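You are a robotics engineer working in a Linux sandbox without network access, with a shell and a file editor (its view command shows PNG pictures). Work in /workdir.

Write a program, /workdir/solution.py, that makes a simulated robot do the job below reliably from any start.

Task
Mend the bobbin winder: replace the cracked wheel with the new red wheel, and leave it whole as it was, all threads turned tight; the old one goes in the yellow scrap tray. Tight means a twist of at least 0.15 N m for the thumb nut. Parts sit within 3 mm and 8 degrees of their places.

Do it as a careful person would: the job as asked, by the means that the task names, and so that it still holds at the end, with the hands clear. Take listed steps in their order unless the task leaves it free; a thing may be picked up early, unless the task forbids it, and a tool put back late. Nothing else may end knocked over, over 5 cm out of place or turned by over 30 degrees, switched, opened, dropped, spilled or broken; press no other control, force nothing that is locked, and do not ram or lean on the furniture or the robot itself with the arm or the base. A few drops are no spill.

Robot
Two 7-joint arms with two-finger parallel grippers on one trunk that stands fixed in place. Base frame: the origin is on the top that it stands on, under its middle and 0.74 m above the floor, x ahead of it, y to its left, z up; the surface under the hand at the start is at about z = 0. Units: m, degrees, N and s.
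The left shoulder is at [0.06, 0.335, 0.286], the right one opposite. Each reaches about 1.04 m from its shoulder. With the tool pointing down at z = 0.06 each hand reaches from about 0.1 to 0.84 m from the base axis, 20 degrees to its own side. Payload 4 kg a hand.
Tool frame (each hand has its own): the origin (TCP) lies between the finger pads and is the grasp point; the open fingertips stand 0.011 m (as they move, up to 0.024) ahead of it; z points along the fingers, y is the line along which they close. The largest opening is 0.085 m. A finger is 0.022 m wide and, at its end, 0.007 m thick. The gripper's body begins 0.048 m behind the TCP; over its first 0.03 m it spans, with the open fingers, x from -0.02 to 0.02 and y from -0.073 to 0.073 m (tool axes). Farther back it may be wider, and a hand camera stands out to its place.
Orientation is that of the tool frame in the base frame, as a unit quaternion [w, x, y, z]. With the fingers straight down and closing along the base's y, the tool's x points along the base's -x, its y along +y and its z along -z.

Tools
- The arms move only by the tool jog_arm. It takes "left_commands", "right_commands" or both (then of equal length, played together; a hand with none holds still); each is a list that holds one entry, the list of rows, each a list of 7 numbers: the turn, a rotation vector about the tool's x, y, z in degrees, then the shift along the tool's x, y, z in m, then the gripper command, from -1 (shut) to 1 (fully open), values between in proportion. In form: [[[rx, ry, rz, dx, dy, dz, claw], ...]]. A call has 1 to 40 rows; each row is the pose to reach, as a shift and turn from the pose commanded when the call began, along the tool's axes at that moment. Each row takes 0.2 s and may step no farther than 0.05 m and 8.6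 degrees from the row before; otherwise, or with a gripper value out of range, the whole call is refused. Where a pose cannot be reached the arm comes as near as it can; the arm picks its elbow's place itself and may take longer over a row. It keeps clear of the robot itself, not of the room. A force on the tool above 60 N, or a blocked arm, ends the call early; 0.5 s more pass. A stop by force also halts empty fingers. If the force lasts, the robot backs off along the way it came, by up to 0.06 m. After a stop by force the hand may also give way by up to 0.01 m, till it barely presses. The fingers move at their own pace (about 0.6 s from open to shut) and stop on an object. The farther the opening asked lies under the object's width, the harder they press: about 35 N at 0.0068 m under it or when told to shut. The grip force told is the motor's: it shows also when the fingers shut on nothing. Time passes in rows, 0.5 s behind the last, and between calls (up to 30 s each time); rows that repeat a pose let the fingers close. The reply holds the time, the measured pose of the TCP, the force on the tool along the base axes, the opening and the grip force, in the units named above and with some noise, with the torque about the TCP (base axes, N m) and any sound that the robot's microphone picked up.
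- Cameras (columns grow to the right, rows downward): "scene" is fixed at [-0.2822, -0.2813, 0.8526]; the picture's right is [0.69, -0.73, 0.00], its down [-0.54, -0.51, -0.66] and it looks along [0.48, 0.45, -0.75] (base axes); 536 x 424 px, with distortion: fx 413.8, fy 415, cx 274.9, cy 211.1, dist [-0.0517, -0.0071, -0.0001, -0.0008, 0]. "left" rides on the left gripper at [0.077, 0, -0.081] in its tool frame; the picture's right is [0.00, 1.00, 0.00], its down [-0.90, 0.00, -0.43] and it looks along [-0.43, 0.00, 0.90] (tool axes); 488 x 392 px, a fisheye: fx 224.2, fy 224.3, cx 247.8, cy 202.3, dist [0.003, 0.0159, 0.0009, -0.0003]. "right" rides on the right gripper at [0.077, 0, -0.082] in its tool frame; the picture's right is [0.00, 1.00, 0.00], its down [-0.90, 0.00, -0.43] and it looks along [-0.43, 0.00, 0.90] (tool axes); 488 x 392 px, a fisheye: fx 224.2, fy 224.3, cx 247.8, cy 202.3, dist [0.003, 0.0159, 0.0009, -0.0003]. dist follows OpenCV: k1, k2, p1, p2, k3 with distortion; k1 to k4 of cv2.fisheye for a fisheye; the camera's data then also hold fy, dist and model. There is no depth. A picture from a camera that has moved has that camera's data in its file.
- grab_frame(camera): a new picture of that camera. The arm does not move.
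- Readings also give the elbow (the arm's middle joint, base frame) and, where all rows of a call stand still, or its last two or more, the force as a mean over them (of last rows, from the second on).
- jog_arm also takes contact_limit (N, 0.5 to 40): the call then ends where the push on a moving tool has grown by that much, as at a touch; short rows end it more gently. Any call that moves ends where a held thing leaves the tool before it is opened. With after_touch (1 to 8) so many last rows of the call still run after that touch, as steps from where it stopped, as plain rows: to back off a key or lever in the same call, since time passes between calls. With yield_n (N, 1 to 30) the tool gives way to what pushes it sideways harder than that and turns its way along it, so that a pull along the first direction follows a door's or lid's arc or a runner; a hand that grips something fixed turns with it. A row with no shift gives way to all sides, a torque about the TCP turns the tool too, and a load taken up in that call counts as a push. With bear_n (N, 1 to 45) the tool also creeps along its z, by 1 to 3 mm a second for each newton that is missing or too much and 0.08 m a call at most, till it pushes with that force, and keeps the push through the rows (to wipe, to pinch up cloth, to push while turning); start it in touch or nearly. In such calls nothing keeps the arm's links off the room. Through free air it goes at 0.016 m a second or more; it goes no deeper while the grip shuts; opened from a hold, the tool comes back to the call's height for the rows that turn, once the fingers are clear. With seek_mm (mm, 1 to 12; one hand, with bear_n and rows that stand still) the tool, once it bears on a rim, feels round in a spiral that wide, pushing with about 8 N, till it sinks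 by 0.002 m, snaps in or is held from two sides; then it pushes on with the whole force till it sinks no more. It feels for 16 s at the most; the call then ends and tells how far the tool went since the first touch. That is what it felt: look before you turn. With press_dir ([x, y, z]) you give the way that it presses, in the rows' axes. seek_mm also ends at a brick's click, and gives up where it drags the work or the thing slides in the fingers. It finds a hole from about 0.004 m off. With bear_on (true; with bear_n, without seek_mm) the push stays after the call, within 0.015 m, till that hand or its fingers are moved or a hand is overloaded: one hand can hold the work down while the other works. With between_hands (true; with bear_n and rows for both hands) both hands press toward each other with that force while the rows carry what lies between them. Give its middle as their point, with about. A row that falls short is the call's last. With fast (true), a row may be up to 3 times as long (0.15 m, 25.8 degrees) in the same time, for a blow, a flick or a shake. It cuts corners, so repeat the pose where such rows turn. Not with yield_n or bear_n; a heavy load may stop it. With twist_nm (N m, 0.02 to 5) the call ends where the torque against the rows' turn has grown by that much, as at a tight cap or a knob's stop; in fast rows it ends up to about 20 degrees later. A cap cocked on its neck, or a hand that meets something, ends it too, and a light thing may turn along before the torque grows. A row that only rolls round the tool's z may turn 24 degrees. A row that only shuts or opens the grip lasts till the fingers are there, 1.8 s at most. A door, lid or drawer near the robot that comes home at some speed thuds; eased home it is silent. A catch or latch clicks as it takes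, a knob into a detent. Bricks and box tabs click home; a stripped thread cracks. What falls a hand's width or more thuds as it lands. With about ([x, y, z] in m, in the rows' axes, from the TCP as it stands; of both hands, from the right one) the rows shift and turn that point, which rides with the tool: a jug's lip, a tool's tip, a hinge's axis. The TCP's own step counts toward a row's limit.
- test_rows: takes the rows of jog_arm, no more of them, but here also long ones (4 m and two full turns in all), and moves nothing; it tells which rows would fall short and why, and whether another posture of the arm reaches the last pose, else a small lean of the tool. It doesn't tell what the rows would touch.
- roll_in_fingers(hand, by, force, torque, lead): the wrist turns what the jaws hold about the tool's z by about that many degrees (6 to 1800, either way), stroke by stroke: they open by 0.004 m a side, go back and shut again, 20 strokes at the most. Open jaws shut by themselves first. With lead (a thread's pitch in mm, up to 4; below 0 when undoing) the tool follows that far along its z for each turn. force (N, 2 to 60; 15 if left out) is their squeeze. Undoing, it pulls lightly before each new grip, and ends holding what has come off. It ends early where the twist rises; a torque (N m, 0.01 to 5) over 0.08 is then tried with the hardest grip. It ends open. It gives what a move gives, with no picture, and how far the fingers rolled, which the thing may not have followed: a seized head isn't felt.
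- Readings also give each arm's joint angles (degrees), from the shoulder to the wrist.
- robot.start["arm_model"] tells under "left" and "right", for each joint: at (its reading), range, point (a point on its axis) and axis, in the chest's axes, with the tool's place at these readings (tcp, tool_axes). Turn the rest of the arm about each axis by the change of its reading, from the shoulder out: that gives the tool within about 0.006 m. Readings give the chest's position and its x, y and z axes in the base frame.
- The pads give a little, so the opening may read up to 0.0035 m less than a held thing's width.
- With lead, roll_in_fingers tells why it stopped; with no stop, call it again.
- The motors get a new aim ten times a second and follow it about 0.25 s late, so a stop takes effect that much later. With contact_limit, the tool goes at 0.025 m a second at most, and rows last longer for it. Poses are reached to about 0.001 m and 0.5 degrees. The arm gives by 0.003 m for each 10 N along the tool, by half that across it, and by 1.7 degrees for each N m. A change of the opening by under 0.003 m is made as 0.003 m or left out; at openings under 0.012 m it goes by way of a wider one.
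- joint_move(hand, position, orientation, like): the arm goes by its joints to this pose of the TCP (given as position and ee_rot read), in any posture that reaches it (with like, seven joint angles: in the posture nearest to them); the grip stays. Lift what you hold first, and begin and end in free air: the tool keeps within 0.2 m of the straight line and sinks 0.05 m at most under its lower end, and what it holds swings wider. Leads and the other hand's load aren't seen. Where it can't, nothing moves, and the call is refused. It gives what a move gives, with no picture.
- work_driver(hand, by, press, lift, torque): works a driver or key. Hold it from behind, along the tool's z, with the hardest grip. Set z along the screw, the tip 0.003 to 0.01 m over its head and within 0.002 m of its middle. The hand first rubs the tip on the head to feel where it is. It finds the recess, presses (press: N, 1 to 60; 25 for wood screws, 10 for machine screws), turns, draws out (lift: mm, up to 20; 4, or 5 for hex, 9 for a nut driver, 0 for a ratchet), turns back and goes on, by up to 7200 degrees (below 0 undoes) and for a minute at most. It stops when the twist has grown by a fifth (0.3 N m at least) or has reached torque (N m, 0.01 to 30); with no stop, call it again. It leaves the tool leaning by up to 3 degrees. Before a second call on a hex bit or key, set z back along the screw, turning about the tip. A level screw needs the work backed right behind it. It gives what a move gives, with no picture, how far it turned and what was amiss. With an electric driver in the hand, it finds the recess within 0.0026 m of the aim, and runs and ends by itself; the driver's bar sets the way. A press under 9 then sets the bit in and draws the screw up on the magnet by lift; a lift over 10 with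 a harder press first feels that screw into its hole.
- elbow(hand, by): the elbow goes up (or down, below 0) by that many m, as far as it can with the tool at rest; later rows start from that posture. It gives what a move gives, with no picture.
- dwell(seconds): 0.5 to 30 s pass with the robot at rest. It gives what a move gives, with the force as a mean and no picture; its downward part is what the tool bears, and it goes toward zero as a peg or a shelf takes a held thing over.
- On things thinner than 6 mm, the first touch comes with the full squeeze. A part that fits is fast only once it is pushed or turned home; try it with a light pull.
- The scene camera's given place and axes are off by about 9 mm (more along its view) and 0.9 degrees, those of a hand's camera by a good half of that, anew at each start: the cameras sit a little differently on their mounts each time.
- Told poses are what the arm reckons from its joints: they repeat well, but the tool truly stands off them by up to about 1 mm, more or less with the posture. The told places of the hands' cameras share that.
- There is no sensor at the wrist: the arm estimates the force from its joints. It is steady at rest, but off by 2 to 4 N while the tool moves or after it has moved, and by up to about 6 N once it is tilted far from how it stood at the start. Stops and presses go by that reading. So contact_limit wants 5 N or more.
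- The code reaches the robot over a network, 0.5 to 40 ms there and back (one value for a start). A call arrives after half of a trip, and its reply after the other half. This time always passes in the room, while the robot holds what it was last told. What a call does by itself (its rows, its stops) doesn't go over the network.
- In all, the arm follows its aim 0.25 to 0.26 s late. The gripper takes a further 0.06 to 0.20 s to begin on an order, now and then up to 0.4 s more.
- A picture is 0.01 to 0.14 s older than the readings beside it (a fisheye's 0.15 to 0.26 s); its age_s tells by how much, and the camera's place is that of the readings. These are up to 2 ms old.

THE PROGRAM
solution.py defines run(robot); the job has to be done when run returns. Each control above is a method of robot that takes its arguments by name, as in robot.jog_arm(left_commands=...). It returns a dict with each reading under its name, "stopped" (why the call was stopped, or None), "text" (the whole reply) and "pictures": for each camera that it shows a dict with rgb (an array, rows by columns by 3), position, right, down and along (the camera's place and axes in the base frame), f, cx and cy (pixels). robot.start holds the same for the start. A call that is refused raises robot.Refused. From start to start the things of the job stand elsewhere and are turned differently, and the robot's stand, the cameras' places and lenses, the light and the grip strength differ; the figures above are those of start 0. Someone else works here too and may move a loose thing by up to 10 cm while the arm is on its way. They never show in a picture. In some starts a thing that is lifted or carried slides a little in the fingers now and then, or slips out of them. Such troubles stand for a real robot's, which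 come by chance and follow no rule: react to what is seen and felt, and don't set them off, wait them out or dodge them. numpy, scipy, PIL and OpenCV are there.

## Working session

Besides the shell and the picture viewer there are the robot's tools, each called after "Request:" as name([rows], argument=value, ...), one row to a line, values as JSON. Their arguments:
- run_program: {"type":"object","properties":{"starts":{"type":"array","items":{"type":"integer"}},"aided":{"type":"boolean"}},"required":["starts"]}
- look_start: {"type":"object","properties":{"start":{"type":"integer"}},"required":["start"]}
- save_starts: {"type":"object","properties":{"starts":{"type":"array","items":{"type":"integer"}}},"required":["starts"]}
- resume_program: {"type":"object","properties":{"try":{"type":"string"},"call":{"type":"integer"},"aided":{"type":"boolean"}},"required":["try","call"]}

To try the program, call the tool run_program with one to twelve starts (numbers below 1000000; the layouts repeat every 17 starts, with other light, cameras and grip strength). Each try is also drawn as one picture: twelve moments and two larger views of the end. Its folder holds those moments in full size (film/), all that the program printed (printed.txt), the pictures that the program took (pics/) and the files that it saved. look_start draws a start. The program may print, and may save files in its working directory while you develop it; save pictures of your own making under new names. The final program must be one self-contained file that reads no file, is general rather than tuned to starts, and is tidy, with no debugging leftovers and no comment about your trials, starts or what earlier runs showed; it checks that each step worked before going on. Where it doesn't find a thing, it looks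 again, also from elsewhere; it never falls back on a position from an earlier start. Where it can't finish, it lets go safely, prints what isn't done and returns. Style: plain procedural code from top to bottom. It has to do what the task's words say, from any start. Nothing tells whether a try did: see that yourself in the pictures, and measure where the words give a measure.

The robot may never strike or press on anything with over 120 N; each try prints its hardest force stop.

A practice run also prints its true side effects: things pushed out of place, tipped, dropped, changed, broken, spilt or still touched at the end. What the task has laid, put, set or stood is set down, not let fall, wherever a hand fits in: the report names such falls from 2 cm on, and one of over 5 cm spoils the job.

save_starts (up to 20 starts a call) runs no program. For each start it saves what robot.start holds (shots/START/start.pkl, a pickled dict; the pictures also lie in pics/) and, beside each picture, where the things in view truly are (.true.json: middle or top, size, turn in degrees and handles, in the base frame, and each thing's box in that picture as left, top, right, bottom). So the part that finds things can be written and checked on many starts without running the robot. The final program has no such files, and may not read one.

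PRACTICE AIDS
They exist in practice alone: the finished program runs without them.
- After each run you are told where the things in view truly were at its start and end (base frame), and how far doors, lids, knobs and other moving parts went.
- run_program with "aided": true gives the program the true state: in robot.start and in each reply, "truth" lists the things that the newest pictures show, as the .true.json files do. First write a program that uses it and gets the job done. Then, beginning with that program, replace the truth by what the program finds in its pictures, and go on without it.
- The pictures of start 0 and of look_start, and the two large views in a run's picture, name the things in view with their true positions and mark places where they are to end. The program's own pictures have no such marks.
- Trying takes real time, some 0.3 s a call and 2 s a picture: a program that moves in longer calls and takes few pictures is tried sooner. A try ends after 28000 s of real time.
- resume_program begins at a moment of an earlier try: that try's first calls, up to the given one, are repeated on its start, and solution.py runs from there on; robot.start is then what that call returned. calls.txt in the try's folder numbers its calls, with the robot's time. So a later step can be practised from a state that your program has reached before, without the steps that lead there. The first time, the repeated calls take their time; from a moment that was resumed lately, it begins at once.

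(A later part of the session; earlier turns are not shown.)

```bash
cd /workdir && head -c 28000 src/s4_job.py
```

```text
# ---------------------------------------------------------------- getting to know the table

OUTLOOKS = [(0.27, 0.15), (0.38, 0.03), (0.2, 0.08)]
ALL_YAWS = np.arange(0, 360, 15)


def look(arm):
    return make_view(arm.robot.grab_frame(camera=arm.name)["pictures"][arm.name], arm.mount)


def look_round(job, arm, outlook):
    """Three pictures from high over the table, across from the arm's shoulder."""
    side = -np.sign(arm.shoulder[1])
    spot = np.array([outlook[0], side * outlook[1]])
    views = []
    for turn in (80, 0, -80):
        travel(job, arm, np.array([*spot, HIGH, bearing(spot - arm.shoulder[:2]) + side * turn, 0]))
        views.append(look(arm))
    return views


def look_at(job, arm, place, way):
    """A picture of a place from close by and a little to one side, as far as the arm gets there."""
    ticks = np.arange(-0.28, 0.29, 0.04)
    poses = grid(place[0] + ticks, place[1] + ticks, [0.13, 0.16, 0.19], ALL_YAWS[::2], [-25, 0, 25])
    axes = tool_axes(poses)
    cameras = poses[:, :3] + axes @ CAMERA_AT
    x, y, z = np.einsum("ij,ijk->ki", [*place[:2], 0] - cameras, axes)
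    misplaced = np.linalg.norm(cameras - [*(place[:2] + 0.08 * heading(way)), 0.23], axis=1)
    costs = 30 * misplaced + 10 * np.arctan2(x, z) ** 2 + 3 * np.arctan2(y, z) ** 2
    approach(job, arm, poses, costs, WIDE_OPEN, 0, least=0.015)
    return look(arm)


def survey(job):
    """Find the winder and the leaflet that stands near it."""
    for outlook in OUTLOOKS:
        views = look_round(job, job.worker, outlook)
        winder, score = locate(views, WINDER, (0.3, 0, 0, 0), (0.3, 0.6, 0, 180), 0.018)
        if score > 1.33:
            leaflet, score = locate(views, LEAFLET, winder, (0.4, 0.4, 0, 90), 0.03)
            job.places["winder"] = winder
            if score > 0.6:
                job.places["leaflet"] = leaflet
            return views
    raise Stuck("the winder was not found")


def seat_of(winder, name):
    along, z = PARTS[name].seat
    return np.array([*placed(winder, [[along, 0, z]])[0], winder[3]])


def fit_mount(views, winder):
    """The hand camera's error and the winder's place that best explain where its parts show."""
    fit = np.array([0, 0, 0, 0, 0, 0, winder[0], winder[1], np.radians(winder[3])])
    winder_of = lambda fit: np.array([fit[6], fit[7], 0, np.degrees(fit[8])])

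    def misfit(fit):
        misses = []
        for view, name, ray in sightings:
            position, axes = remounted(*view.told, fit[:6])
            seat, ray = seat_of(winder_of(fit), name), axes @ ray
            drop = seat[2] + 0.012 - position[2]
            misses.append((position + ray * drop / ray[2])[:2] - seat[:2])
        return np.concatenate([*misses, fit[:6] * [0.02, 0.02, 0.01, 0.01, 0.01, 0.01]])

    for reach in (0.004, 0.004, 0.002):
        sightings = []
        for view in views:
            view.position, view.axes = remounted(*view.told, fit[:6])
            seen = winder_of(fit)
            if not fit[:6].any():
                seen = locate([view], WINDER, seen, (0.03, 0.03, 0.03, 5), 0.006)[0]
            for name in ("bobbin", "crank", *NUTS):
                place, score = locate([view], PARTS[name].shape, seat_of(seen, name), (reach, reach, 0, 0), 0.002)
                if score > PARTS[name].seen:
                    sightings.append((view, name, (place[:3] + [0, 0, 0.012] - view.position) @ view.axes))
        result = least_squares(misfit, fit, loss="cauchy", f_scale=0.0005)
        fit = result.x
    if np.sum(np.hypot(*result.fun[:-6].reshape(-1, 2).T) < 0.0008) < 8:
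        raise Setback("the winder's parts were not seen well enough")
    return fit[:6], winder_of(fit)


def calibrate(job):
    """Look at the winder from close by, with the wrist turned every way."""
    arm, winder = job.worker, job.places["winder"]
    lengthwise = winder[3] + 180 * (abs(wrist_turn(arm, np.array([*winder, 0]))) > 90)
    side = np.sign(wrist_turn(arm, measured(arm))) or 1
    views = []
    for along, turn in ((-0.05, 90 * side), (0.05, 90 * side), (0, 0), (0.02, -90 * side)):
        changes = np.arange(-60, 61, 15)
        poses = np.array([[*placed(winder, [[along, 0, 0.125]])[0], lengthwise + turn + change, 0]
                          for change in changes])
        if approach(job, arm, poses, abs(changes) / 15, WIDE_OPEN, 0, least=0.005) is not None:
            views.append(look(arm))
    if len(views) < 3:
        raise Setback("the hand could not get over the winder")
    either_way = [locate(views, WINDER, winder + [0, 0, 0, flip], (0.024, 0.024, 0.018, 5), 0.008) for flip in (0, 180)]
    arm.mount, job.places["winder"] = fit_mount(views, best_of(either_way)[0])
    arm.calibrated = True


def map_bare_table(views):
    """For each cell of the table's plane, how far it is to the nearest that is not bare wood."""
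    cells = grid(range(MAP_SIZE[0]), range(MAP_SIZE[1])) * MAP_CELL + MAP_CORNER
    cells = np.pad(cells, ((0, 0), (0, 1))).reshape(*MAP_SIZE, 3)
    wood = [cv2.medianBlur(sample(view, view.colours[WOOD], cells), 3) > 0.5 for view in views]
    return MAP_CELL * cv2.distanceTransform(np.uint8(np.any(wood, axis=0)), cv2.DIST_L2, 5)


# ---------------------------------------------------------------- keeping track of loose things

def search_table(job, views, name, around, reach, tipped=None):
    """The best sighting of a thing on the table near a place, and by how much it counts as seen."""
    thing, blocks = THINGS[name], obstacles(job, [name])
    shape = tipped or thing.on_table
    place, score = locate(views, shape, (*around[:2], 0, 0), (reach, reach, 0, 180 if tipped else thing.turns),
                          thing.width / 5, lambda places: beside(places, blocks).min(axis=1) > 0.3 * thing.width)
    return place, score - shape.seen


def search_heaps(job, views, name, around, reach):
    """Likewise for a part that lies on or against another thing, without taking that for it."""
    thing = PARTS[name]
    discs = [] if thing.length else [other for other in job.places if other in PARTS and other not in (name, "cover")]
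    blocks = obstacles(job, [name, "leaflet", *(set(discs) - job.seated)])
    blocks = blocks[(blocks[:, 6] < 0.1) & (beside(around, blocks) < 1.5 * reach + thing.shape.radius)]
    blocks = np.vstack([blocks, [9, 9, 0, 0, 0, 0, 0]])
    others = np.reshape([job.places[other][:2] for other in discs], (-1, 2))

    def supported(places):
        points = placed(places, np.vstack([0.5 * thing.rim, thing.rim]))
        lowest = surface_under(points[:, :len(thing.rim)], blocks).min(axis=1)
        highest = surface_under(points, blocks, 0.011).max(axis=1)
        return ((highest > 0) & (places[:, 2] > lowest - 0.004) & (places[:, 2] < highest + 0.004)
                & (cdist(places[:, :2], others).min(axis=1, initial=1) > 0.016))

    place, score = locate(views, thing.on_heap, (*around[:2], 0.03, 0), (reach, reach, 0.03, thing.turns),
                          thing.width / 5, supported)
    place[2] = max(0, place[2])
    return place, score - thing.on_heap.seen


def search_all(job, views, name, around):
    """The best sighting of a thing however it lies: its place, its margin and its tilt."""
    sightings = [(*search_table(job, views, name, around, 0.15), 0)]
    sightings += [(*search_table(job, views, name, around, 0.15, shape), shape.tilt) for shape in THINGS[name].tipped]
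    place, margin, tilt = best_of(sightings)
    if name in PARTS:
        heap = search_heaps(job, views, name, *((place, 0.015) if margin > 0.08 else (around, 0.13)))
        place, margin, tilt = best_of([*sightings, (*heap, 0)])
    upside_down = name in NUTS and not tilt and margin > 0.15 and rate_all(views, COLLAR, place[None], 0)[0] > 0.21
    return place, margin, 180 if upside_down else tilt


def hunt(job, name):
    """Look for a thing from all round its last place, then from high over the whole table. The
    more setbacks there have been, the better a sighting has to be to end the search."""
    if not job.active.load:
        use(job, job.worker)
    arm, last = job.active, job.places[name]
    best = last, -1.0, 0
    for outlook in (None, None, *OUTLOOKS):
        around = search_table(job, look_round(job, arm, outlook), name, last, 0.45)[0] if outlook else last
        views = [look_at(job, arm, around, way) for way in job.chance.uniform(0, 120) + np.array([0, 120, 240])]
        best = best_of([best, search_all(job, views, name, around)])
        if best[1] > min(0.2, 0.08 + 0.03 * job.setbacks):
            break
    if best[1] < -0.1:
        raise Stuck(f"the {name} was not found")
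    job.places[name], _, job.tilts[name] = best


def find(job, arm, name):
    """Look for a thing from over its last place, to make sure that it is still there."""
    last = job.places[name]
    place, margin = search_table(job, [look(arm)], name, last, 0.03)
    turned = wrap(2 * (place[3] - last[3])) / 2 if name == "cover" else 0
    if margin <= 0 or abs(turned) > 8 or apart(place, last) > (0.01 if arm.calibrated and name in PARTS else 0.018):
        raise astray(job, name, "is not where it was")
    if arm.calibrated:
        job.places[name] = np.array([*place[:3], last[3] + turned]) if THINGS[name].length else place


def sight(view, name, place, reach):
    """The best sighting of a part very near a place and at its height, and its margin."""
    thing = PARTS[name]
    turn = thing.turns and np.degrees(reach / thing.shape.radius)
    place, score = locate([view], thing.shape, place, (reach, reach, 0, turn), 0.002)
    return place, score - thing.seen


def check_hold(arm):
    """Measure in a picture where the load sits between the fingers."""
    view, load, thing = look(arm), arm.load, PARTS[arm.load.name]
    upright = arm.rotation.as_matrix() * [1, -1, -1]
    view.position, view.axes = (view.position - arm.position) @ upright, upright.T @ view.axes
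    guess = np.array([*(load.offset * [1, -1, -1]), load.turn])
    turn = 2 if thing.length else thing.turns and 15
    place, score = locate([view], thing.shape, guess, (0.009, 0.0005, 0, turn), 0.001)
    lower, lower_score = locate([view], thing.shape, guess - [0, 0, 0.003, 0], (0.009, 0.0005, 0.003, turn), 0.0015)
    if lower_score > score + 0.06:
        place, score = lower, lower_score
    if score > 0.6 * thing.seen:
        load.offset, load.turn = place[:3] * [1, -1, -1], place[3]


# ---------------------------------------------------------------- picking up and setting down

ALL_PITCHES = (0, -8, 8, -16, 16, -24, 24, -32, 32)
PITCH_RANGE = (-32, 62)
TIP_GAP = 0.0025
PIN_GAP, CARRY_LIFT, SEAT_LIFT, LOOK_LIFT = 0.013, 0.03, 0.05, 0.064


def grip_poses(place, width, yaws, pitches, shifts=(0,)):
    """Poses with the fingertips just over the underside of a part, shifted off its middle."""
    poses = grid([place[0]], [place[1]], [place[2] + TIP_GAP], yaws, pitches, shifts)
    poses, shifts, lean = poses[:, :5], poses[:, 5], np.sin(np.radians(poses[:, 4]))
    poses[:, :2] += (shifts + 0.008 * lean)[:, None] * heading(poses[:, 3])
    poses[:, 2] += 0.009 * abs(lean)
    poses[:, :3] -= tips_ahead(width) * tool_axes(poses)[..., 2]
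    return poses


def carrying(load, places, yaws, pitches):
    """Poses that bring a load to each of the places."""
    poses = np.array([[*place[:3], yaw, pitch] for place in places for yaw in yaws for pitch in pitches])
    poses[:, :3] -= tool_axes(poses) @ load.offset
    return poses


def righting_pitch(poses, place, tilt):
    """The pitch to which a hand has to swing so that a tipped part falls flat out of its fingers."""
    return poses[..., 4] + (tilt - 30) * (1 if tilt == 180 else np.cos(np.radians(poses[..., 3] - place[3])))


def approach_grip(job, arm, name, pitches, opening):
    """Go over the best grip on a part. Gives its pose, or None."""
    thing, place, tilt = PARTS[name], job.places[name], job.tilts.get(name, 0)
    yaws, shares = place[3] - (0 if tilt else job.turns[name]) + ALL_YAWS, np.array([0, -0.2, 0.2, -0.4, 0.4])
    if name in job.seated:
        pitches, shares = [0], shares[:1]
    if 0 < tilt < 180 or thing.length or (name in job.seated and name not in NUTS):
        yaws = yaws[0] + np.array([0, 180])
    poses = grip_poses(place, thing.width, yaws, ALL_PITCHES if tilt else pitches, shares * thing.shape.radius)
    costs = 2 * np.resize(abs(shares), len(poses))
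    if tilt:
        wanted = righting_pitch(poses, place, tilt)
        swing = np.clip(wanted, *PITCH_RANGE)
        costs += (swing / 30) ** 2 + abs(wanted - swing) / 6
    elif thing.turns and name not in job.seated:
        costs += abs(wrap(poses[:, 3] - yaws[0])) / 15
    return approach(job, arm, poses, costs, opening, SEAT_LIFT if name in job.seated else LOOK_LIFT, [name], -0.002)


def close_on(job, arm, name, pose, opening):
    """Feel down round a part and grip it."""
    move(job, arm, [raised(pose, 0.025)])
    for _ in range(2):
        if arm.position[2] > pose[2] + 0.003:
            feel(job, arm, at_height(pose, min(arm.position[2], pose[2] + 0.003)), pose, 8)
    if pose[2] + 0.003 < arm.position[2] < pose[2] + 0.006:
        move(job, arm, [raised(measured(arm), 0.001)])
    if arm.position[2] < pose[2] + 0.007:
        grip(job, arm, 0)
    if arm.opening or not -0.004 < arm.width - PARTS[name].width < (0.009 if job.tilts.get(name) else 0.004):
        grip(job, arm, opening)
        if name in job.threaded:
            raise Setback(f"the fingers did not close on the {name}")
        raise astray(job, name, "was not between the fingers")


def pick(job, arm, name, pitches):
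    """Take a part up, unscrewing it if need be. Tells False if this hand cannot get at it."""
    use(job, arm)
    thing, planned = PARTS[name], job.places[name]
    opening = thing.width + (0.012 if name in job.threaded else 0.016 if arm.calibrated else 0.02)
    pose = approach_grip(job, arm, name, pitches, opening)
    if pose is None:
        return False
    if name not in job.seated | job.lost:
        find(job, arm, name)
    place = job.places[name]
    pose[:2] += place[:2] - planned[:2]
    pose[3] += place[3] - planned[3] if thing.length else 0
    close_on(job, arm, name, pose, opening)
    if name in job.threaded:
        unscrew(job, arm, name, pose)
    else:
        hold(job, arm, name, place, pose[4])
        pull_free(job, arm, place, opening)
    lift = CARRY_LIFT + arm.load.droop
    if name in job.seated:
        job.seated.remove(name)
        job.turns[name], lift = arm.load.turn, thing.engages + PIN_GAP
    move(job, arm, [at_height(pose_of(*arm.aim), pose[2] + lift)], step=0.012)
    return True


def hold(job, arm, name, place, pitch):
    """Note that the hand now has the part that was at the place, centred by the jaws. A part that
    lay tipped, or on or against another, sits askew: it has to be set down and taken afresh."""
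    thing, tilt = PARTS[name], job.tilts.pop(name, 0)
    del job.places[name]
    turn = wrap(place[3] - measured(arm)[3])
    heaped = place[2] > 0.002 or beside(placed(place, thing.rim), obstacles(job)).min() < 0.002
    askew = name in job.lost and (heaped or tilt > 0)
    point, droop = place[:3], 0.005 + askew * (0.005 + thing.length / 10)
    if tilt:
        point, droop = point + [0, 0, thing.width / 2 * np.sin(np.radians(tilt))], thing.width / 2 + 0.01
        pitch = np.clip(righting_pitch(measured(arm), place, tilt), *PITCH_RANGE)
    arm.load = SimpleNamespace(
        name=name, offset=arm.rotation.inv().apply(point - arm.position) * [1, 0, 1], pitch=pitch,
        turn=180 * round(turn / 180) if thing.length else turn, askew=askew, droop=droop)
    job.lost.discard(name)


def pull_free(job, arm, place, opening):
    """Ease a part off its pin, if it may be on one."""
    name, here = arm.load.name, measured(arm)
    if name in job.seated or arm.load.askew:
        if feel(job, arm, here, raised(here, PARTS[name].engages + 0.003), 16, 0.003):
            feel(job, arm, here, here, 8)
            let_go(job, arm, opening, place)
            raise Setback(f"the {name} did not come off") if name in job.seated else astray(job, name, "is caught")


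def let_go(job, arm, opening, place):
    job.places[arm.load.name], arm.load = place, None
    grip(job, arm, opening)


def take(job, name, ways):
    """Pick a part up in the first of the ways (arm, pitches) that can. Tells whether one could."""
    if name in job.lost:
        hunt(job, name)
    return any(pick(job, arm, name, pitches) for arm, pitches in ways)


def set_down(job, arm, pose, floor, play):
    """Lower the load at the pose until it rests on something, and let go of it."""
    name, leeway = arm.load.name, arm.load.droop + 0.004
    for _ in range(3):
        touched = feel(job, arm, at_height(pose, min(arm.position[2], pose[2] + leeway)), raised(pose, -0.008), 6)
        if arm.position[2] < pose[2] + leeway:
            break
    place = load_place(arm)
    if not touched or arm.position[2] > pose[2] + leeway:
        job.taken += blocks_of(name, place)
        raise Setback(f"there was no footing for the {name}")
    place[2] = floor
    let_go(job, arm, PARTS[name].width + play, place)
    move(job, arm, [raised(pose, SEAT_LIFT)], step=0.015)


def lean_needed(arm, places, pitches):
    """The least of the pitches with which a hand can grip at each place, with reach to spare."""
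    outward, pitches = bearing(places[:, :2] - arm.shoulder[:2]), np.array(pitches)[:, None]
    poses = np.zeros((2, len(pitches), len(places), 5))
    poses[..., :2] = places[:, :2] + np.array([-0.01, 0.01])[:, None, None, None] * heading(outward)
    poses[..., 2], poses[..., 3], poses[..., 4] = 0.026, outward, pitches
    reached = (in_reach(arm, poses) & in_reach(arm, raised(poses, LOOK_LIFT))).all(axis=0)
    return np.where(reached, abs(pitches), np.inf).min(axis=0)


def parking_poses(job, arm, load, taker):
    """Poses that set a load on bare table in the taker's reach, and their costs. The working hand
    wants it near its seat, and the helping hand near the tray."""
    thing, winder = PARTS[load.name], job.places["winder"]
    ticks = np.arange(-0.36, 0.361, 0.015)
    places = grid(winder[0] + ticks, winder[1] + ticks, [0], winder[3] + ALL_YAWS)
    leans = lean_needed(taker, places, [0] if taker is job.worker else ALL_PITCHES[:7])
    usable = np.isfinite(leans) & (bare_room(job, places) > thing.width / 2 + 0.015)
    places, leans, rims = places[usable], leans[usable], placed(places[usable], thing.rim)
    kept = [row for name, rows in job.reserved.items() if name != load.name for row in rows]
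    blocks = np.vstack([obstacles(job), *job.taken, *kept])
    room = np.minimum(bare_room(job, rims), beside(rims, blocks).min(axis=-1)).min(axis=-1)
    poses = np.column_stack([places - [0, 0, 0, load.turn], np.full(len(places), load.pitch)])
    poses[:, :3] -= tool_axes(poses) @ load.offset
    near = job.seats[load.name] if taker is job.worker else job.places["tray"]
    costs = (8 * np.hypot(*(places[:, :2] - near[:2]).T) - 60 * np.minimum(room, 0.032) + leans / 30
             + 20 * np.maximum(0, 0.03 - places[:, 0]) + abs(wrist_turn(arm, poses) - wrist_turn(arm, measured(arm))) / 300)
    return poses[room > 0.015], costs[room > 0.015]


def reserve(job, name, taker):
    """Keep the best spot for a part free of the parts that come off before it."""
    load = SimpleNamespace(name=name, offset=np.array([0, 0, 0.025]), turn=0, pitch=0)
    poses, costs = parking_poses(job, job.worker, load, taker)
    for pose in ranked(job, job.worker, poses, costs, PARTS[name].width + 0.016, LOOK_LIFT, least=0.008)[:1]:
        job.reserved[name] = blocks_of(name, np.array([*pose[:2], 0, pose[3]]))


def park(job, arm, taker):
    load = arm.load
    poses, costs = parking_poses(job, arm, load, taker)
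    pose = approach(job, arm, poses, costs, PARTS[load.name].width + 0.016, CARRY_LIFT + load.droop, least=0.008)
    if pose is None:
        raise Setback(f"there is no room to set the {load.name} down")
    set_down(job, arm, pose, 0, 0.014)
    job.reserved.pop(load.name, None)
    if load.askew:
        job.lost.add(load.name)


def fetch(job, name):
    """Get a part level into the working hand, by way of a handier spot if it lies awkwardly."""
    for _ in range(7):
        arm = job.active
        if arm.load and arm is job.worker and not arm.load.pitch and not arm.load.askew:
            return
        if arm.load:
            park(job, arm, job.worker)
        elif not take(job, name, [(job.worker, [0]), (job.worker, ALL_PITCHES), (job.helper, ALL_PITCHES)]):
            break
    raise Setback(f"the {name} could not be brought within reach")


# ---------------------------------------------------------------- the thumb nuts

STROKE = 150
THREAD_TURN = 360 * THREAD_LENGTH / THREAD_PITCH


def stroke_middle(job, arm, pose):
    """The yaw about which the hand can swing a whole stroke at a nut."""
    balls, blocks = hand_balls(arm, 0.038), obstacles(job)
    outward = pose[3] - wrist_turn(arm, pose)
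    sweeps = [grid(*pose[:3, None], outward + offset + np.linspace(-0.5, 0.5, 11) * (STROKE + 10), [0])
              for offset in (0, -20, 20, -40, 40, -60, 60)]
    sweeps.sort(key=lambda sweep: -min(0.025, clearance(sweep, balls[balls[:, 3] > 0.02], blocks).min()))
    for sweep in sweeps:
        if robot_agrees(arm, [sweep[0], sweep[-1]]):
            return sweep[5, 3]
    raise Setback("there is no room to turn a thumb nut")


def nut_pose(job, name, yaw, unscrewed):
    """The grip on a nut that is so many degrees up its thread."""
    lift = THREAD_PITCH * np.clip(unscrewed, 0, THREAD_TURN) / 360
    return raised(grip_poses(job.seats[name], PARTS[name].width, [yaw], [0])[0], lift)


def regrip(job, arm, pose):
    """Open round a nut and swing to the pose."""
    here = pose_of(*arm.aim)
    centred = np.array([*pose[:3], here[3], 0])
    poses = np.vstack([path(arm, [here, centred], 0.003), path(arm, [centred, pose], turn=16)])
    if follow(job, arm, poses, 0.036):
        raise Setback("the hand was blocked at a thumb nut")


def stroke(job, arm, name, middle, way, unscrewed, **options):
    """Turn a nut by one stroke, up (way 1) or down (-1). Tells how far, and if it was stopped."""
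    start = nut_pose(job, name, middle - way * STROKE / 2, unscrewed)
    end = nut_pose(job, name, middle + way * STROKE / 2, unscrewed + way * STROKE)
    regrip(job, arm, start)
    stopped = follow(job, arm, np.vstack([start, path(arm, [start, end], turn=16)]), 0, free=False, **options)
    if abs(arm.width - PARTS[name].width) > 0.004:
        raise astray(job, name, "is not on its stud")
    return abs(wrap(measured(arm)[3] - start[3])), stopped


def lifts_off(job, arm):
    """Pull lightly at the nut in the fingers."""
    here = measured(arm)
    feel(job, arm, here, raised(here, 0.011), 7)
    return arm.position[2] > here[2] + 0.005


def unscrew(job, arm, name, pose):
    """Undo a nut until it comes off its stud."""
    middle = stroke_middle(job, arm, pose)
    limit = job.threaded[name] + 2 * THREAD_TURN
    while job.threaded[name] < limit:
        job.threaded[name] += stroke(job, arm, name, middle, 1, job.threaded[name])[0]
        if job.threaded[name] > THREAD_TURN + STROKE / 2:
            resting = arm.position[2]
            if lifts_off(job, arm):
                hold(job, arm, name, job.seats[name] + [0, 0, THREAD_LENGTH + arm.position[2] - resting, 0], 0)
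                del job.threaded[name]
                return
    raise Stuck(f"the {name} does not come off")


def start_thread(job, arm, name):
    """Stand the nut in the hand on its stud and turn it until the thread holds it."""
    on_tip = job.seats[name] + [0, 0, THREAD_LENGTH, 0]
    pose = approach(job, arm, carrying(arm.load, [on_tip], ALL_YAWS, [0]), 0, PARTS[name].width, 0.003 + PIN_GAP)
    if pose is None:
        raise Setback(f"the {name}'s stud is out of reach")
    middle = stroke_middle(job, arm, pose)
    yaws = middle + np.linspace(0.5, -0.5, 20) * STROKE
    for attempt in range(3):
        move(job, arm, [raised(carrying(arm.load, [on_tip], yaws[:1], [0])[0], 0.003 + PIN_GAP)])
        check_hold(arm)
        pose = carrying(arm.load, [on_tip], yaws[:1], [0])[0]
        move(job, arm, [raised(pose, 0.011)], step=0.015)
        feel(job, arm, raised(pose, 0.006), raised(pose, -0.005), 5, 0.001)
        if attempt or arm.position[2] > pose[2] + 0.0012:
            seek(job, arm, 5)
        follow(job, arm, carrying(arm.load, [load_place(arm)], yaws[1:], [0]), free=False, bear_n=4)
        if not lifts_off(job, arm):
            let_go(job, arm, 0.036, job.seats[name])
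            job.threaded[name] = THREAD_TURN - STROKE
            job.seated.add(name)
            return
    park(job, arm, arm)
    raise Setback(f"the {name} did not take the thread")


def twist_reaches(job, arm, name, middle, torque):
    regrip(job, arm, nut_pose(job, name, middle + STROKE / 4, 0))
    reply = arm.robot.roll_in_fingers(hand=arm.name, by=60, force=25, torque=torque, lead=1000 * THREAD_PITCH)
    take_reading(arm, reply, 1)
    arm.opening = arm.width
    return "torque asked" in (reply["stopped"] or "")


def tighten(job, arm, name, middle):
    """If a nut has come down on the cover, draw it up hard. Tells whether it then is tight."""
    if not twist_reaches(job, arm, name, middle, 0.18):
        return False
    twist_reaches(job, arm, name, middle, 0.32)
    return twist_reaches(job, arm, name, middle, 0.19)


def screw_down(job, arm, name):
    """Run a nut down its thread and tighten it."""
    if np.linalg.norm(arm.position - nut_pose(job, name, 0, job.threaded[name])[:3]) > 0.012:
        pose = approach_grip(job, arm, name, [0], 0.038)
        if pose is None:
            raise Setback(f"the {name} is out of reach")
        feel(job, arm, raised(pose, 0.008), raised(pose, 0.006), 8)
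    middle = stroke_middle(job, arm, measured(arm))
    while job.threaded[name] > -THREAD_TURN / 2:
        turned, stopped = stroke(job, arm, name, middle, -1, job.threaded[name], twist_nm=0.2)
        job.threaded[name] -= turned
        nearly_down = job.threaded[name] < (2 * STROKE if stopped else -2 * STROKE)
        if nearly_down and tighten(job, arm, name, middle):
            job.threaded[name] = 0
            move(job, arm, [raised(measured(arm), SEAT_LIFT)], step=0.015)
            return
    raise Stuck(f"the {name} does not get tight")


# ---------------------------------------------------------------- the steps of the job

def seek(job, arm, force):
    """Let the part in the hand feel round for its pin."""
    jog(arm, still_rows(arm, 2), 1, bear_n=force, seek_mm=3)
    check_load(job, arm)


def push_home(job, arm, pose, engages):
    """Lower a part onto its pin. Tells how far it stays over its seat."""
    move(job, arm, [raised(pose, engages + 0.006)], step=0.015)
    here = pose
    for attempt in range(3):
        start = at_height(here, min(arm.position[2], pose[2] + engages + 0.003))
        feel(job, arm, start, at_height(here, pose[2] - 0.004), 6, 0.002)
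        if arm.position[2] > pose[2] + 0.002 and attempt < 2:
            before = arm.position[2]
            seek(job, arm, 7)
            if attempt and arm.position[2] > before - 0.001:
                break
        if arm.position[2] < pose[2] + 0.002:
            break
        here = measured(arm)
    return arm.position[2] - pose[2]


def put_on(job, arm, name):
    """Slide the part in the hand onto its pin and make sure that it sits."""
    thing, seat, lift = PARTS[name], job.seats[name], PARTS[name].engages + PIN_GAP
    if thing.turns:
        changes = np.array([0] if thing.length else [0, -60, 60, -120, 120, 180])
        yaws, costs = seat[3] - arm.load.turn + changes, abs(changes) / 10
    else:
        yaws, costs = seat[3] + np.array([0, 180]), 0
    pose = approach(job, arm, carrying(arm.load, [seat], yaws, [0]), costs, thing.width, lift, least=-0.0
```

```bash
cd /workdir && tail -c +28001 src/s4_job.py; echo ------; cat src/harness.py; echo -----; cat src/dbg.py
```

```text
05)
    if pose is None:
        park(job, arm, arm)
        raise Setback(f"the seat of the {name} is out of reach")
    facing = pose[3] + arm.load.turn
    for twist in (0, 20, -20) if name == "crank" else (0, 0, 0):
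        check_hold(arm)
        yaw = facing - arm.load.turn if thing.turns else pose[3]
        pose = carrying(arm.load, [seat], [yaw + twist], [0])[0]
        short = push_home(job, arm, pose, thing.engages)
        if short < min(0.006, thing.engages - 0.005):
            break
        feel(job, arm, measured(arm), at_height(measured(arm), pose[2] + thing.engages + 0.004), 16, 0.003)
        move(job, arm, [raised(pose, lift)], step=0.015)
    else:
        park(job, arm, arm)
        raise Setback(f"the {name} did not go onto its pin")
    if twist:
        follow(job, arm, carrying(arm.load, [load_place(arm)], yaw + twist * np.linspace(0.8, 0, 5), [0]), free=False)
    let_go(job, arm, thing.width + 0.014, np.array([*seat[:3], facing]))
    move(job, arm, [raised(pose, SEAT_LIFT)], step=0.015)
    place, margin = sight(look(arm), name, job.places[name], 0.006)
    off = apart(place, seat)
    if (margin > 0.1 and off > 0.0035) if short < 0.002 else (margin < 0 or off > 0.0015):
        raise astray(job, name, "does not sit right")
    job.seated.add(name)


def in_tray(job, name):
    return beside(job.places[name], blocks_of("tray", job.places["tray"])[:1])[0] < -0.01


def put_in_tray(job, arm):
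    """Set the wheel in the hand down in the tray. Tells False if this hand cannot reach it."""
    load, planned = arm.load, job.places["tray"]
    places = placed(planned, grid([0, -0.012, 0.012, -0.022, 0.022], [0, -0.012, 0.012], [TRAY_FLOOR]))
    poses = carrying(load, places, ALL_YAWS, load.pitch + np.array([0, -7, 7, -14, 14, -21, 21]))
    poses[:, 2] += 0.017 * abs(np.sin(np.radians(poses[:, 4] - load.pitch)))
    room = clearance(poses, hand_balls(arm, 0.044), blocks_of("tray", planned)[1:])
    poses, room = poses[room > 0.004], room[room > 0.004]
    costs = abs(poses[:, 4] - load.pitch) / 10 - 200 * np.minimum(room, 0.014)
    pose = approach(job, arm, poses, costs, 0.044, 0.045, ["tray"], 0.008)
    if pose is None:
        return False
    find(job, arm, "tray")
    pose[:2] += job.places["tray"][:2] - planned[:2]
    set_down(job, arm, pose, TRAY_FLOOR, 0.009)
    find(job, arm, "tray")
    if not in_tray(job, load.name):
        raise astray(job, load.name, "is not in the tray")
    return True


def take_off(job, name):
    fetch(job, name)
    park(job, job.worker, job.worker)


def scrap(job, name):
    """Bring a part to the tray; where one hand cannot, it sets the part down for the other."""
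    for _ in range(6):
        arms = [job.worker, job.helper] if job.active is job.worker else [job.helper, job.worker]
        if "tray" in job.lost:
            hunt(job, "tray")
            job.lost.discard("tray")
        if not job.active.load and not take(job, name, [(arm, ALL_PITCHES) for arm in arms]):
            if in_tray(job, name):
                return
            break
        if job.active.load.askew:
            park(job, job.active, job.active)
            continue
        if put_in_tray(job, job.active):
            return
        taker = job.helper if job.active is job.worker else job.worker
        park(job, job.active, taker)
        job.taken += blocks_of(name, job.places[name])
        use(job, taker)
    raise Setback(f"neither hand can bring the {name} to the tray")


def put_back(job, name):
    if name not in job.threaded:
        fetch(job, name)
        (start_thread if name in NUTS else put_on)(job, job.worker, name)
    if name in NUTS:
        screw_down(job, job.worker, name)


def get_ready(job):
    """Clear the idle hand away, learn where everything is, and keep room for what needs it."""
    move(job, job.helper, [at_height(measured(job.helper), job.helper.home[2]), job.helper.home])
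    move(job, job.worker, [at_height(measured(job.worker), HIGH)])
    surveyor, views = job.worker, survey(job)
    spans = [apart(seat_of(job.places["winder"], name), surveyor.shoulder) for name in NUTS]
    if min(spans) < 0.25 or max(spans) > 0.71:
        job.worker, job.helper = job.helper, job.worker
        use(job, job.worker)
    calibrate(job)
    winder = job.places["winder"]
    job.seats = {name: seat_of(winder, name) for name in PARTS}
    job.seated = set(PARTS) - {"red wheel"}
    job.places.update({name: job.seats[name] for name in job.seated})
    for view in views:
        view.position, view.axes = remounted(*view.told, surveyor.mount)
    if "leaflet" in job.places:
        job.places["leaflet"] = locate(views, LEAFLET, job.places["leaflet"], (0.03, 0.03, 0, 4), 0.008)[0]
        job.taken = [block(job.places["leaflet"], 0, 0.3, 0.215, 0.2, 0, 0)]
    job.bare = map_bare_table(views)
    for name in ("tray", "red wheel"):
        job.places[name], margin = search_table(job, views, name, winder, 0.45)
        if margin <= 0:
            hunt(job, name)
    if np.isinf(lean_needed(job.worker, job.places["tray"][None], [0, 16, -16])[0]):
        reserve(job, "cracked wheel", job.helper)
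    reserve(job, "cover", job.worker)


STEPS = [
    ("find the winder, the red wheel and the tray", get_ready, ()),
    *[(f"take off the {name}", take_off, (name,)) for name in ("bobbin", "crank", *NUTS, "cover")],
    ("put the cracked wheel in the tray", scrap, ("cracked wheel",)),
    *[(f"fit the {name}", put_back, (name,)) for name in ("red wheel", "cover", *NUTS, "crank", "bobbin")]]


def free_hand(job, arm):
    """After a setback, open fingers that have shut on nothing and lift the hand off the work."""
    if not arm.load and not arm.opening:
        grip(job, arm, min(WIDE_OPEN, arm.width + 0.012))
    rise(job, arm)


def persist(job, step, arguments):
    for job.setbacks in range(10):
        try:
            if job.setbacks:
                free_hand(job, job.active)
            return step(job, *arguments)
        except Setback as setback:
            trouble = setback
    raise Stuck(str(trouble))


def clear_hands(job):
    """Set down whatever is still held and take the hand away from the work."""
    arm = job.active
    for action in (lambda: free_hand(job, arm),
                   lambda: arm.load and park(job, arm, job.worker),
                   lambda: go_home(job, arm)):
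        try:
            action()
        except (Setback, arm.robot.Refused) as trouble:
            print(f"While clearing the hands: {trouble}")


def run(robot):
    worker, helper = sorted((make_arm(robot, name) for name in SHOULDERS), key=lambda arm: abs(arm.position[1]))
    outward = np.sign(helper.shoulder[1])
    helper.home = np.array([0.315, 0.585 * outward, 0.4, 45 * outward, 0])
    worker.home = np.array([*worker.position[:2], HIGH, bearing(worker.position - worker.shoulder), 0])
    job = SimpleNamespace(
        worker=worker, helper=helper, active=worker, places={}, seats={}, seated=set(), lost=set(), tilts={},
        turns={name: thing.grip for name, thing in PARTS.items()}, threaded={name: 0 for name in NUTS},
        taken=[], reserved={}, bare=None, setbacks=0, chance=np.random.default_rng(0))
    for index, (_, step, arguments) in enumerate(STEPS):
        try:
            persist(job, step, arguments)
        except (Stuck, robot.Refused) as trouble:
            clear_hands(job)
            print(f"Stopped because {trouble}. Not done: " + "; ".join(what for what, _, _ in STEPS[index:]) + ".")
            return
    clear_hands(job)
    print("The winder is mended and the cracked wheel is in the tray.")
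------


# ================= practice harness: drops parts on purpose to exercise the recovery (not part of the final program)
def _truth_of(job, name):
    arm = job.active
    arm.robot.grab_frame(camera=arm.name)
    return _true(name, job.places.get(name, np.zeros(4)))
def _drop(job, name, mode, rng):
    arm = job.worker
    fetch(job, name)
    thing, load = PARTS[name], arm.load
    if mode == 'route':
        seat = job.seats[name] if name != 'red wheel' or 'cover' not in job.seated else job.seats['bobbin']
        yaws = seat[3] - load.turn + np.array([0] if thing.turns else ALL_YAWS if name in NUTS else [0, 180])
        poses = ranked(job, arm, carrying(load, [seat], yaws, [0]), 0, thing.width, thing.engages + PIN_GAP, least=-0.005)
        if not len(poses): raise Setback('harness: no pose')
        corners = find_route(job, arm, raised(poses[0], thing.engages + PIN_GAP), arm.width, 300)
        if corners is None or not robot_agrees(arm, corners): raise Setback('harness: no route')
        poses = path(arm, [pose_of(*arm.aim), *corners], 0.022)
        near = [i for i in range(len(poses)) if beside(poses[i], blocks_of('winder', job.places['winder'])[:1])[0] < 0.015]
        i = max(0, rng.choice(near) - 1)
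        follow(job, arm, poses[:max(0, i - 10)]); raise_elbow(job, arm)
        poses = poses[max(0, i - 10):i + 3]; rows = rows_for(arm, poses, 0)
        arm.opening = thing.width + 0.02
        for r in rows[-3:]: r[6] = 2 * arm.opening / WIDE_OPEN - 1
        jog(arm, rows, 0.4)
    else:
        load.pitch = rng.uniform(45, 62); load.droop = 0.025
        poses, costs = parking_poses(job, arm, load, arm)
        if approach(job, arm, poses, costs + rng.random(len(costs)), thing.width + 0.016, rng.uniform(0.03, 0.07), least=0.008) is None: raise Setback('harness: no spot')
        arm.opening = thing.width + 0.02
        jog(arm, still_rows(arm, 3), 0.4)
    place = load_place(arm); place[2] = min(place[2], surface_under(place, obstacles(job)))
    job.places[name], arm.load = place, None
    job.lost.add(name); _log('DROPPED', name, mode, _f(load_place_last[0]) if 0 else _f(place), 'from z', round(arm.position[2], 3))
def _cycles(job):
    rng = np.random.default_rng(int(abs(job.places['winder'][0]) * 1e7)); out = []
    names = [n for n in _HARNESS['names']]
    for cycle in range(_HARNESS['cycles']):
        if not names: break
        name, mode = names[rng.integers(len(names))], _HARNESS['modes'][rng.integers(len(_HARNESS['modes']))]
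        if name in ('cover', 'cracked wheel') and mode == 'tilt': mode = 'route'
        try:
            persist(job, _drop, (name, mode, rng))
            t0 = _T.t
            persist(job, take_off, (name,))
            tr = _truth_of(job, name)
            _log('RESULT', name, mode, 'setbacks', job.setbacks, 'took %.0f' % (_T.t - t0), tr)
            out.append('.' if ' tilt 0 ' in tr else 'f' if 'tilt 180' in tr else '?')
        except Stuck as e:
            _log('RESULT', name, mode, 'STUCK', e); out.append('X'); names = [n for n in names if n != name]
            if job.active.load: break
            free_hand(job, job.active)
    print(''.join(out))
_HARNESS = dict(steps=4, cycles=9, names=['bobbin', 'crank', 'first nut', 'first nut', 'red wheel'], modes=['route', 'route', 'tilt'])
STEPS = STEPS[:_HARNESS['steps']] + [('harness', _cycles, ())]
-----


# ================= development logging (not part of the final program)
import time as _time, pickle as _pickle, traceback as _tb
_LOG = open('log.txt', 'w'); _T = SimpleNamespace(t=0.0, t0=_time.time(), truth=[], calls=0, job=None, pic=0, recs=[])
def _log(*a): print('%6.1f' % _T.t, *a, file=_LOG, flush=True)
def _f(p, k=4): return None if p is None else [round(float(x), k if i < 3 else 1) for i, x in enumerate(p)]
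_NAMES = {'bobbin': 'orange bobbin', 'crank': 'crank wheel', 'first nut': 'thumb nut', 'second nut': 'thumb nut', 'cover': 'winder cover', 'tray': 'yellow scrap tray'}
def _true(name, near):
    c = [t for t in _T.truth if t['name'] == _NAMES.get(name, name)]
    if not c: return ''
    t = min(c, key=lambda t: apart(t['centre'], near))
    return 'TRUE %s z%s yaw %s tilt %s d=%s' % (t["centre"][:2], t["foot_top_z"], t["yaw"], t["tilt"], [round(1000 * float(near[i] - t["centre"][i]), 1) for i in (0, 1)])
class _Spy:
    def __init__(s, r): s.r = r; s.start = r.start; s.Refused = r.Refused
    def __getattr__(s, n):
        def call(**k):
            t0 = _time.time()
            try: r = getattr(s.r, n)(**k)
            except s.Refused as e:
                _log('REFUSED', n, e, {a: b for a, b in k.items()}); raise
            _T.calls += 1; _T.t = r.get('time_s', _T.t)
            if n == 'grab_frame':
                _T.truth = [t for t in r.get('truth', []) if 'centre' in t] + [dict(t, name=t['name'], old=1) for t in _T.truth if not any(u['name'] == t['name'] for u in r.get('truth', []))]; _T.pic = _T.calls; _log('  pic', _T.calls, k['camera'])
                _T.recs.append(dict(call=_T.calls, camera=k['camera'], truth=_T.truth, pic={a: b for a, b in r['pictures'][k['camera']].items() if a != 'rgb'}))
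            elif n == 'test_rows':
                if 'every row' not in r['text']: _log('  test:', r['text'].replace('\n', ' ')[:170])
            else:
                h = k.get('hand') or ('left' if 'left_commands' in k else 'right')
                w, x, y, z = r[h + '_ee_rot']; rows = k.get(h + '_commands', [[]])[0]
                extra = [l for l in r['text'].split('\n') if not l.startswith(('left_', 'right_', 'chest', 'time_s', 'stopped', 'mean force')) and 'elbow' not in l]
                _log('  #%d' % _T.calls, h[0], n[:3], len(rows), {a: b for a, b in k.items() if 'commands' not in a and a != 'hand'} or '', _f(pose_of(r[h + '_position'], Rotation.from_quat([x, y, z, w]))), 'w', r[h + '_gripper_width'], r[h + '_finger_force'], 'F', r[h + '_wrist_force'], 'el', _f(r[h + '_elbow'], 2), ('STOP ' + r['stopped'][:130]) if r['stopped'] else '', ' | '.join(extra)[:260])
            return r
        return call
def _wrap(name, say):
    f = globals()[name]
    def g(*a, **k):
        t0 = _time.process_time()
        try: r = f(*a, **k)
        except (Setback, Stuck) as e:
            if not getattr(e, 'said', 0): _log('!!', type(e).__name__, e, 'in', name); e.said = 1
            raise
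        m = say(r, *a, **k)
        if m: _log(name, m, 'cpu %.1f' % (_time.process_time() - t0) if _time.process_time() - t0 > 1 else '')
        return r
    globals()[name] = g
def _note(kind, name, **k):
    if _T.recs:
        arms = [a for a in (_T.job.worker, _T.job.helper) if a.name == _T.recs[-1]['camera']]
        _T.recs[-1].setdefault('uses', []).append(dict(kind=kind, name=name, mount=arms[0].mount, position=arms[0].position, quat=arms[0].rotation.as_quat(), places=dict(_T.job.places), **k))
_wrap('survey', lambda r, job: {n: _f(p) for n, p in job.places.items()})
_wrap('fit_mount', lambda r, *a: (np.round(r[0][:3] * 1000, 1), np.round(np.degrees(r[0][3:]), 2), _f(r[1]), round(r[1][3], 2)))
_wrap('search_table', lambda r, job, views, name, around, reach, tipped=None: _note('search_table', name, around=around, result=r, count=len(views), reach=reach) or (name, getattr(tipped, 'tilt', 0), _f(r[0]), round(r[1], 2), _true(name, r[0])))
_wrap('search_heaps', lambda r, job, views, name, around, reach: (name, _f(r[0]), round(r[1], 2), _true(name, r[0])[-40:]))
_wrap('search_all', lambda r, job, views, name, around: _note('search_all', name, around=around, result=r, count=len(views)) or (name, r[2], _f(r[0]), round(r[1], 2), _true(name, r[0])))
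_wrap('sight', lambda r, view, name, place, reach: _note('sight', name, around=place, result=r) or (name, _f(r[0]), round(r[1], 2), 'moved', np.round((r[0][:2] - place[:2]) * 1000, 1), _true(name, r[0])))
_wrap('approach', lambda r, job, arm, *a, **k: arm.name + ' ' + str(_f(r)))
_wrap('find_route', lambda r, job, arm, goal, *a: 'NONE to %s' % _f(goal) if r is None else len(r) > 1 and str([_f(c, 3) for c in r]))
_wrap('push_home', lambda r, job, arm, pose, e: 'short %.1f side %s' % (r * 1000, np.round((arm.position - pose[:3])[:2] * 1000, 1)))
_wrap('stroke_middle', lambda r, job, arm, pose: 'rel %.0f' % wrap(r - pose[3] + wrist_turn(arm, pose)))
_wrap('lifts_off', lambda r, job, arm: '%s %s' % (r, job.threaded))
_wrap('twist_reaches', lambda r, job, arm, name, *a: (arm.robot.grab_frame(camera=arm.name) if _AIDED else 0, '%s %s %s' % (r, job.threaded, _true(name, job.seats[name])))[1])
for _n in ('pick', 'put_on', 'park', 'set_down', 'put_in_tray', 'start_thread', 'screw_down', 'unscrew', 'travel', 'move', 'follow', 'hunt', 'find', 'close_on', 'calibrate'): _wrap(_n, lambda *a, **k: None)
_check_hold = check_hold
def check_hold(arm):
    b, t = arm.load.offset.copy(), arm.load.turn
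    _check_hold(arm); _note('hold', arm.load.name, before=b, turn=t, after=arm.load.offset)
    _log('check_hold', arm.load.name, np.round(b * 1000, 1), round(t, 1), '->', np.round(arm.load.offset * 1000, 1), round(arm.load.turn, 1), _true(arm.load.name, load_place(arm)))
_hold = hold
def hold(job, arm, name, place, pitch):
    _hold(job, arm, name, place, pitch)
    _log('hold', name, np.round(arm.load.offset * 1000, 1), 'pitch', pitch, '->', round(float(arm.load.pitch)), 'askew' * bool(arm.load.askew))
_persist = persist
def persist(job, step, arguments):
    _T.job = job
    _log('=====', step.__name__, arguments, 'real %.0f' % (_time.time() - _T.t0))
    try: _persist(job, step, arguments)
    finally:
        _pickle.dump(_T.recs, open('recs.pkl', 'wb'))
    if step is get_ready:
        _log({n: _f(p) for n, p in job.places.items() if n not in job.seated}, 'reserved', {n: _f(b[0][:3]) for n, b in job.reserved.items()})
        np.save('bare.npy', job.bare.astype(np.float16))
_run = run
def run(robot):
    global _AIDED
    _AIDED = 'truth' in robot.start
    try: _run(_Spy(robot))
    except Exception:
        _log(_tb.format_exc()); print(_tb.format_exc()[-600:])
    _log('end real %.0f' % (_time.time() - _T.t0))
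```

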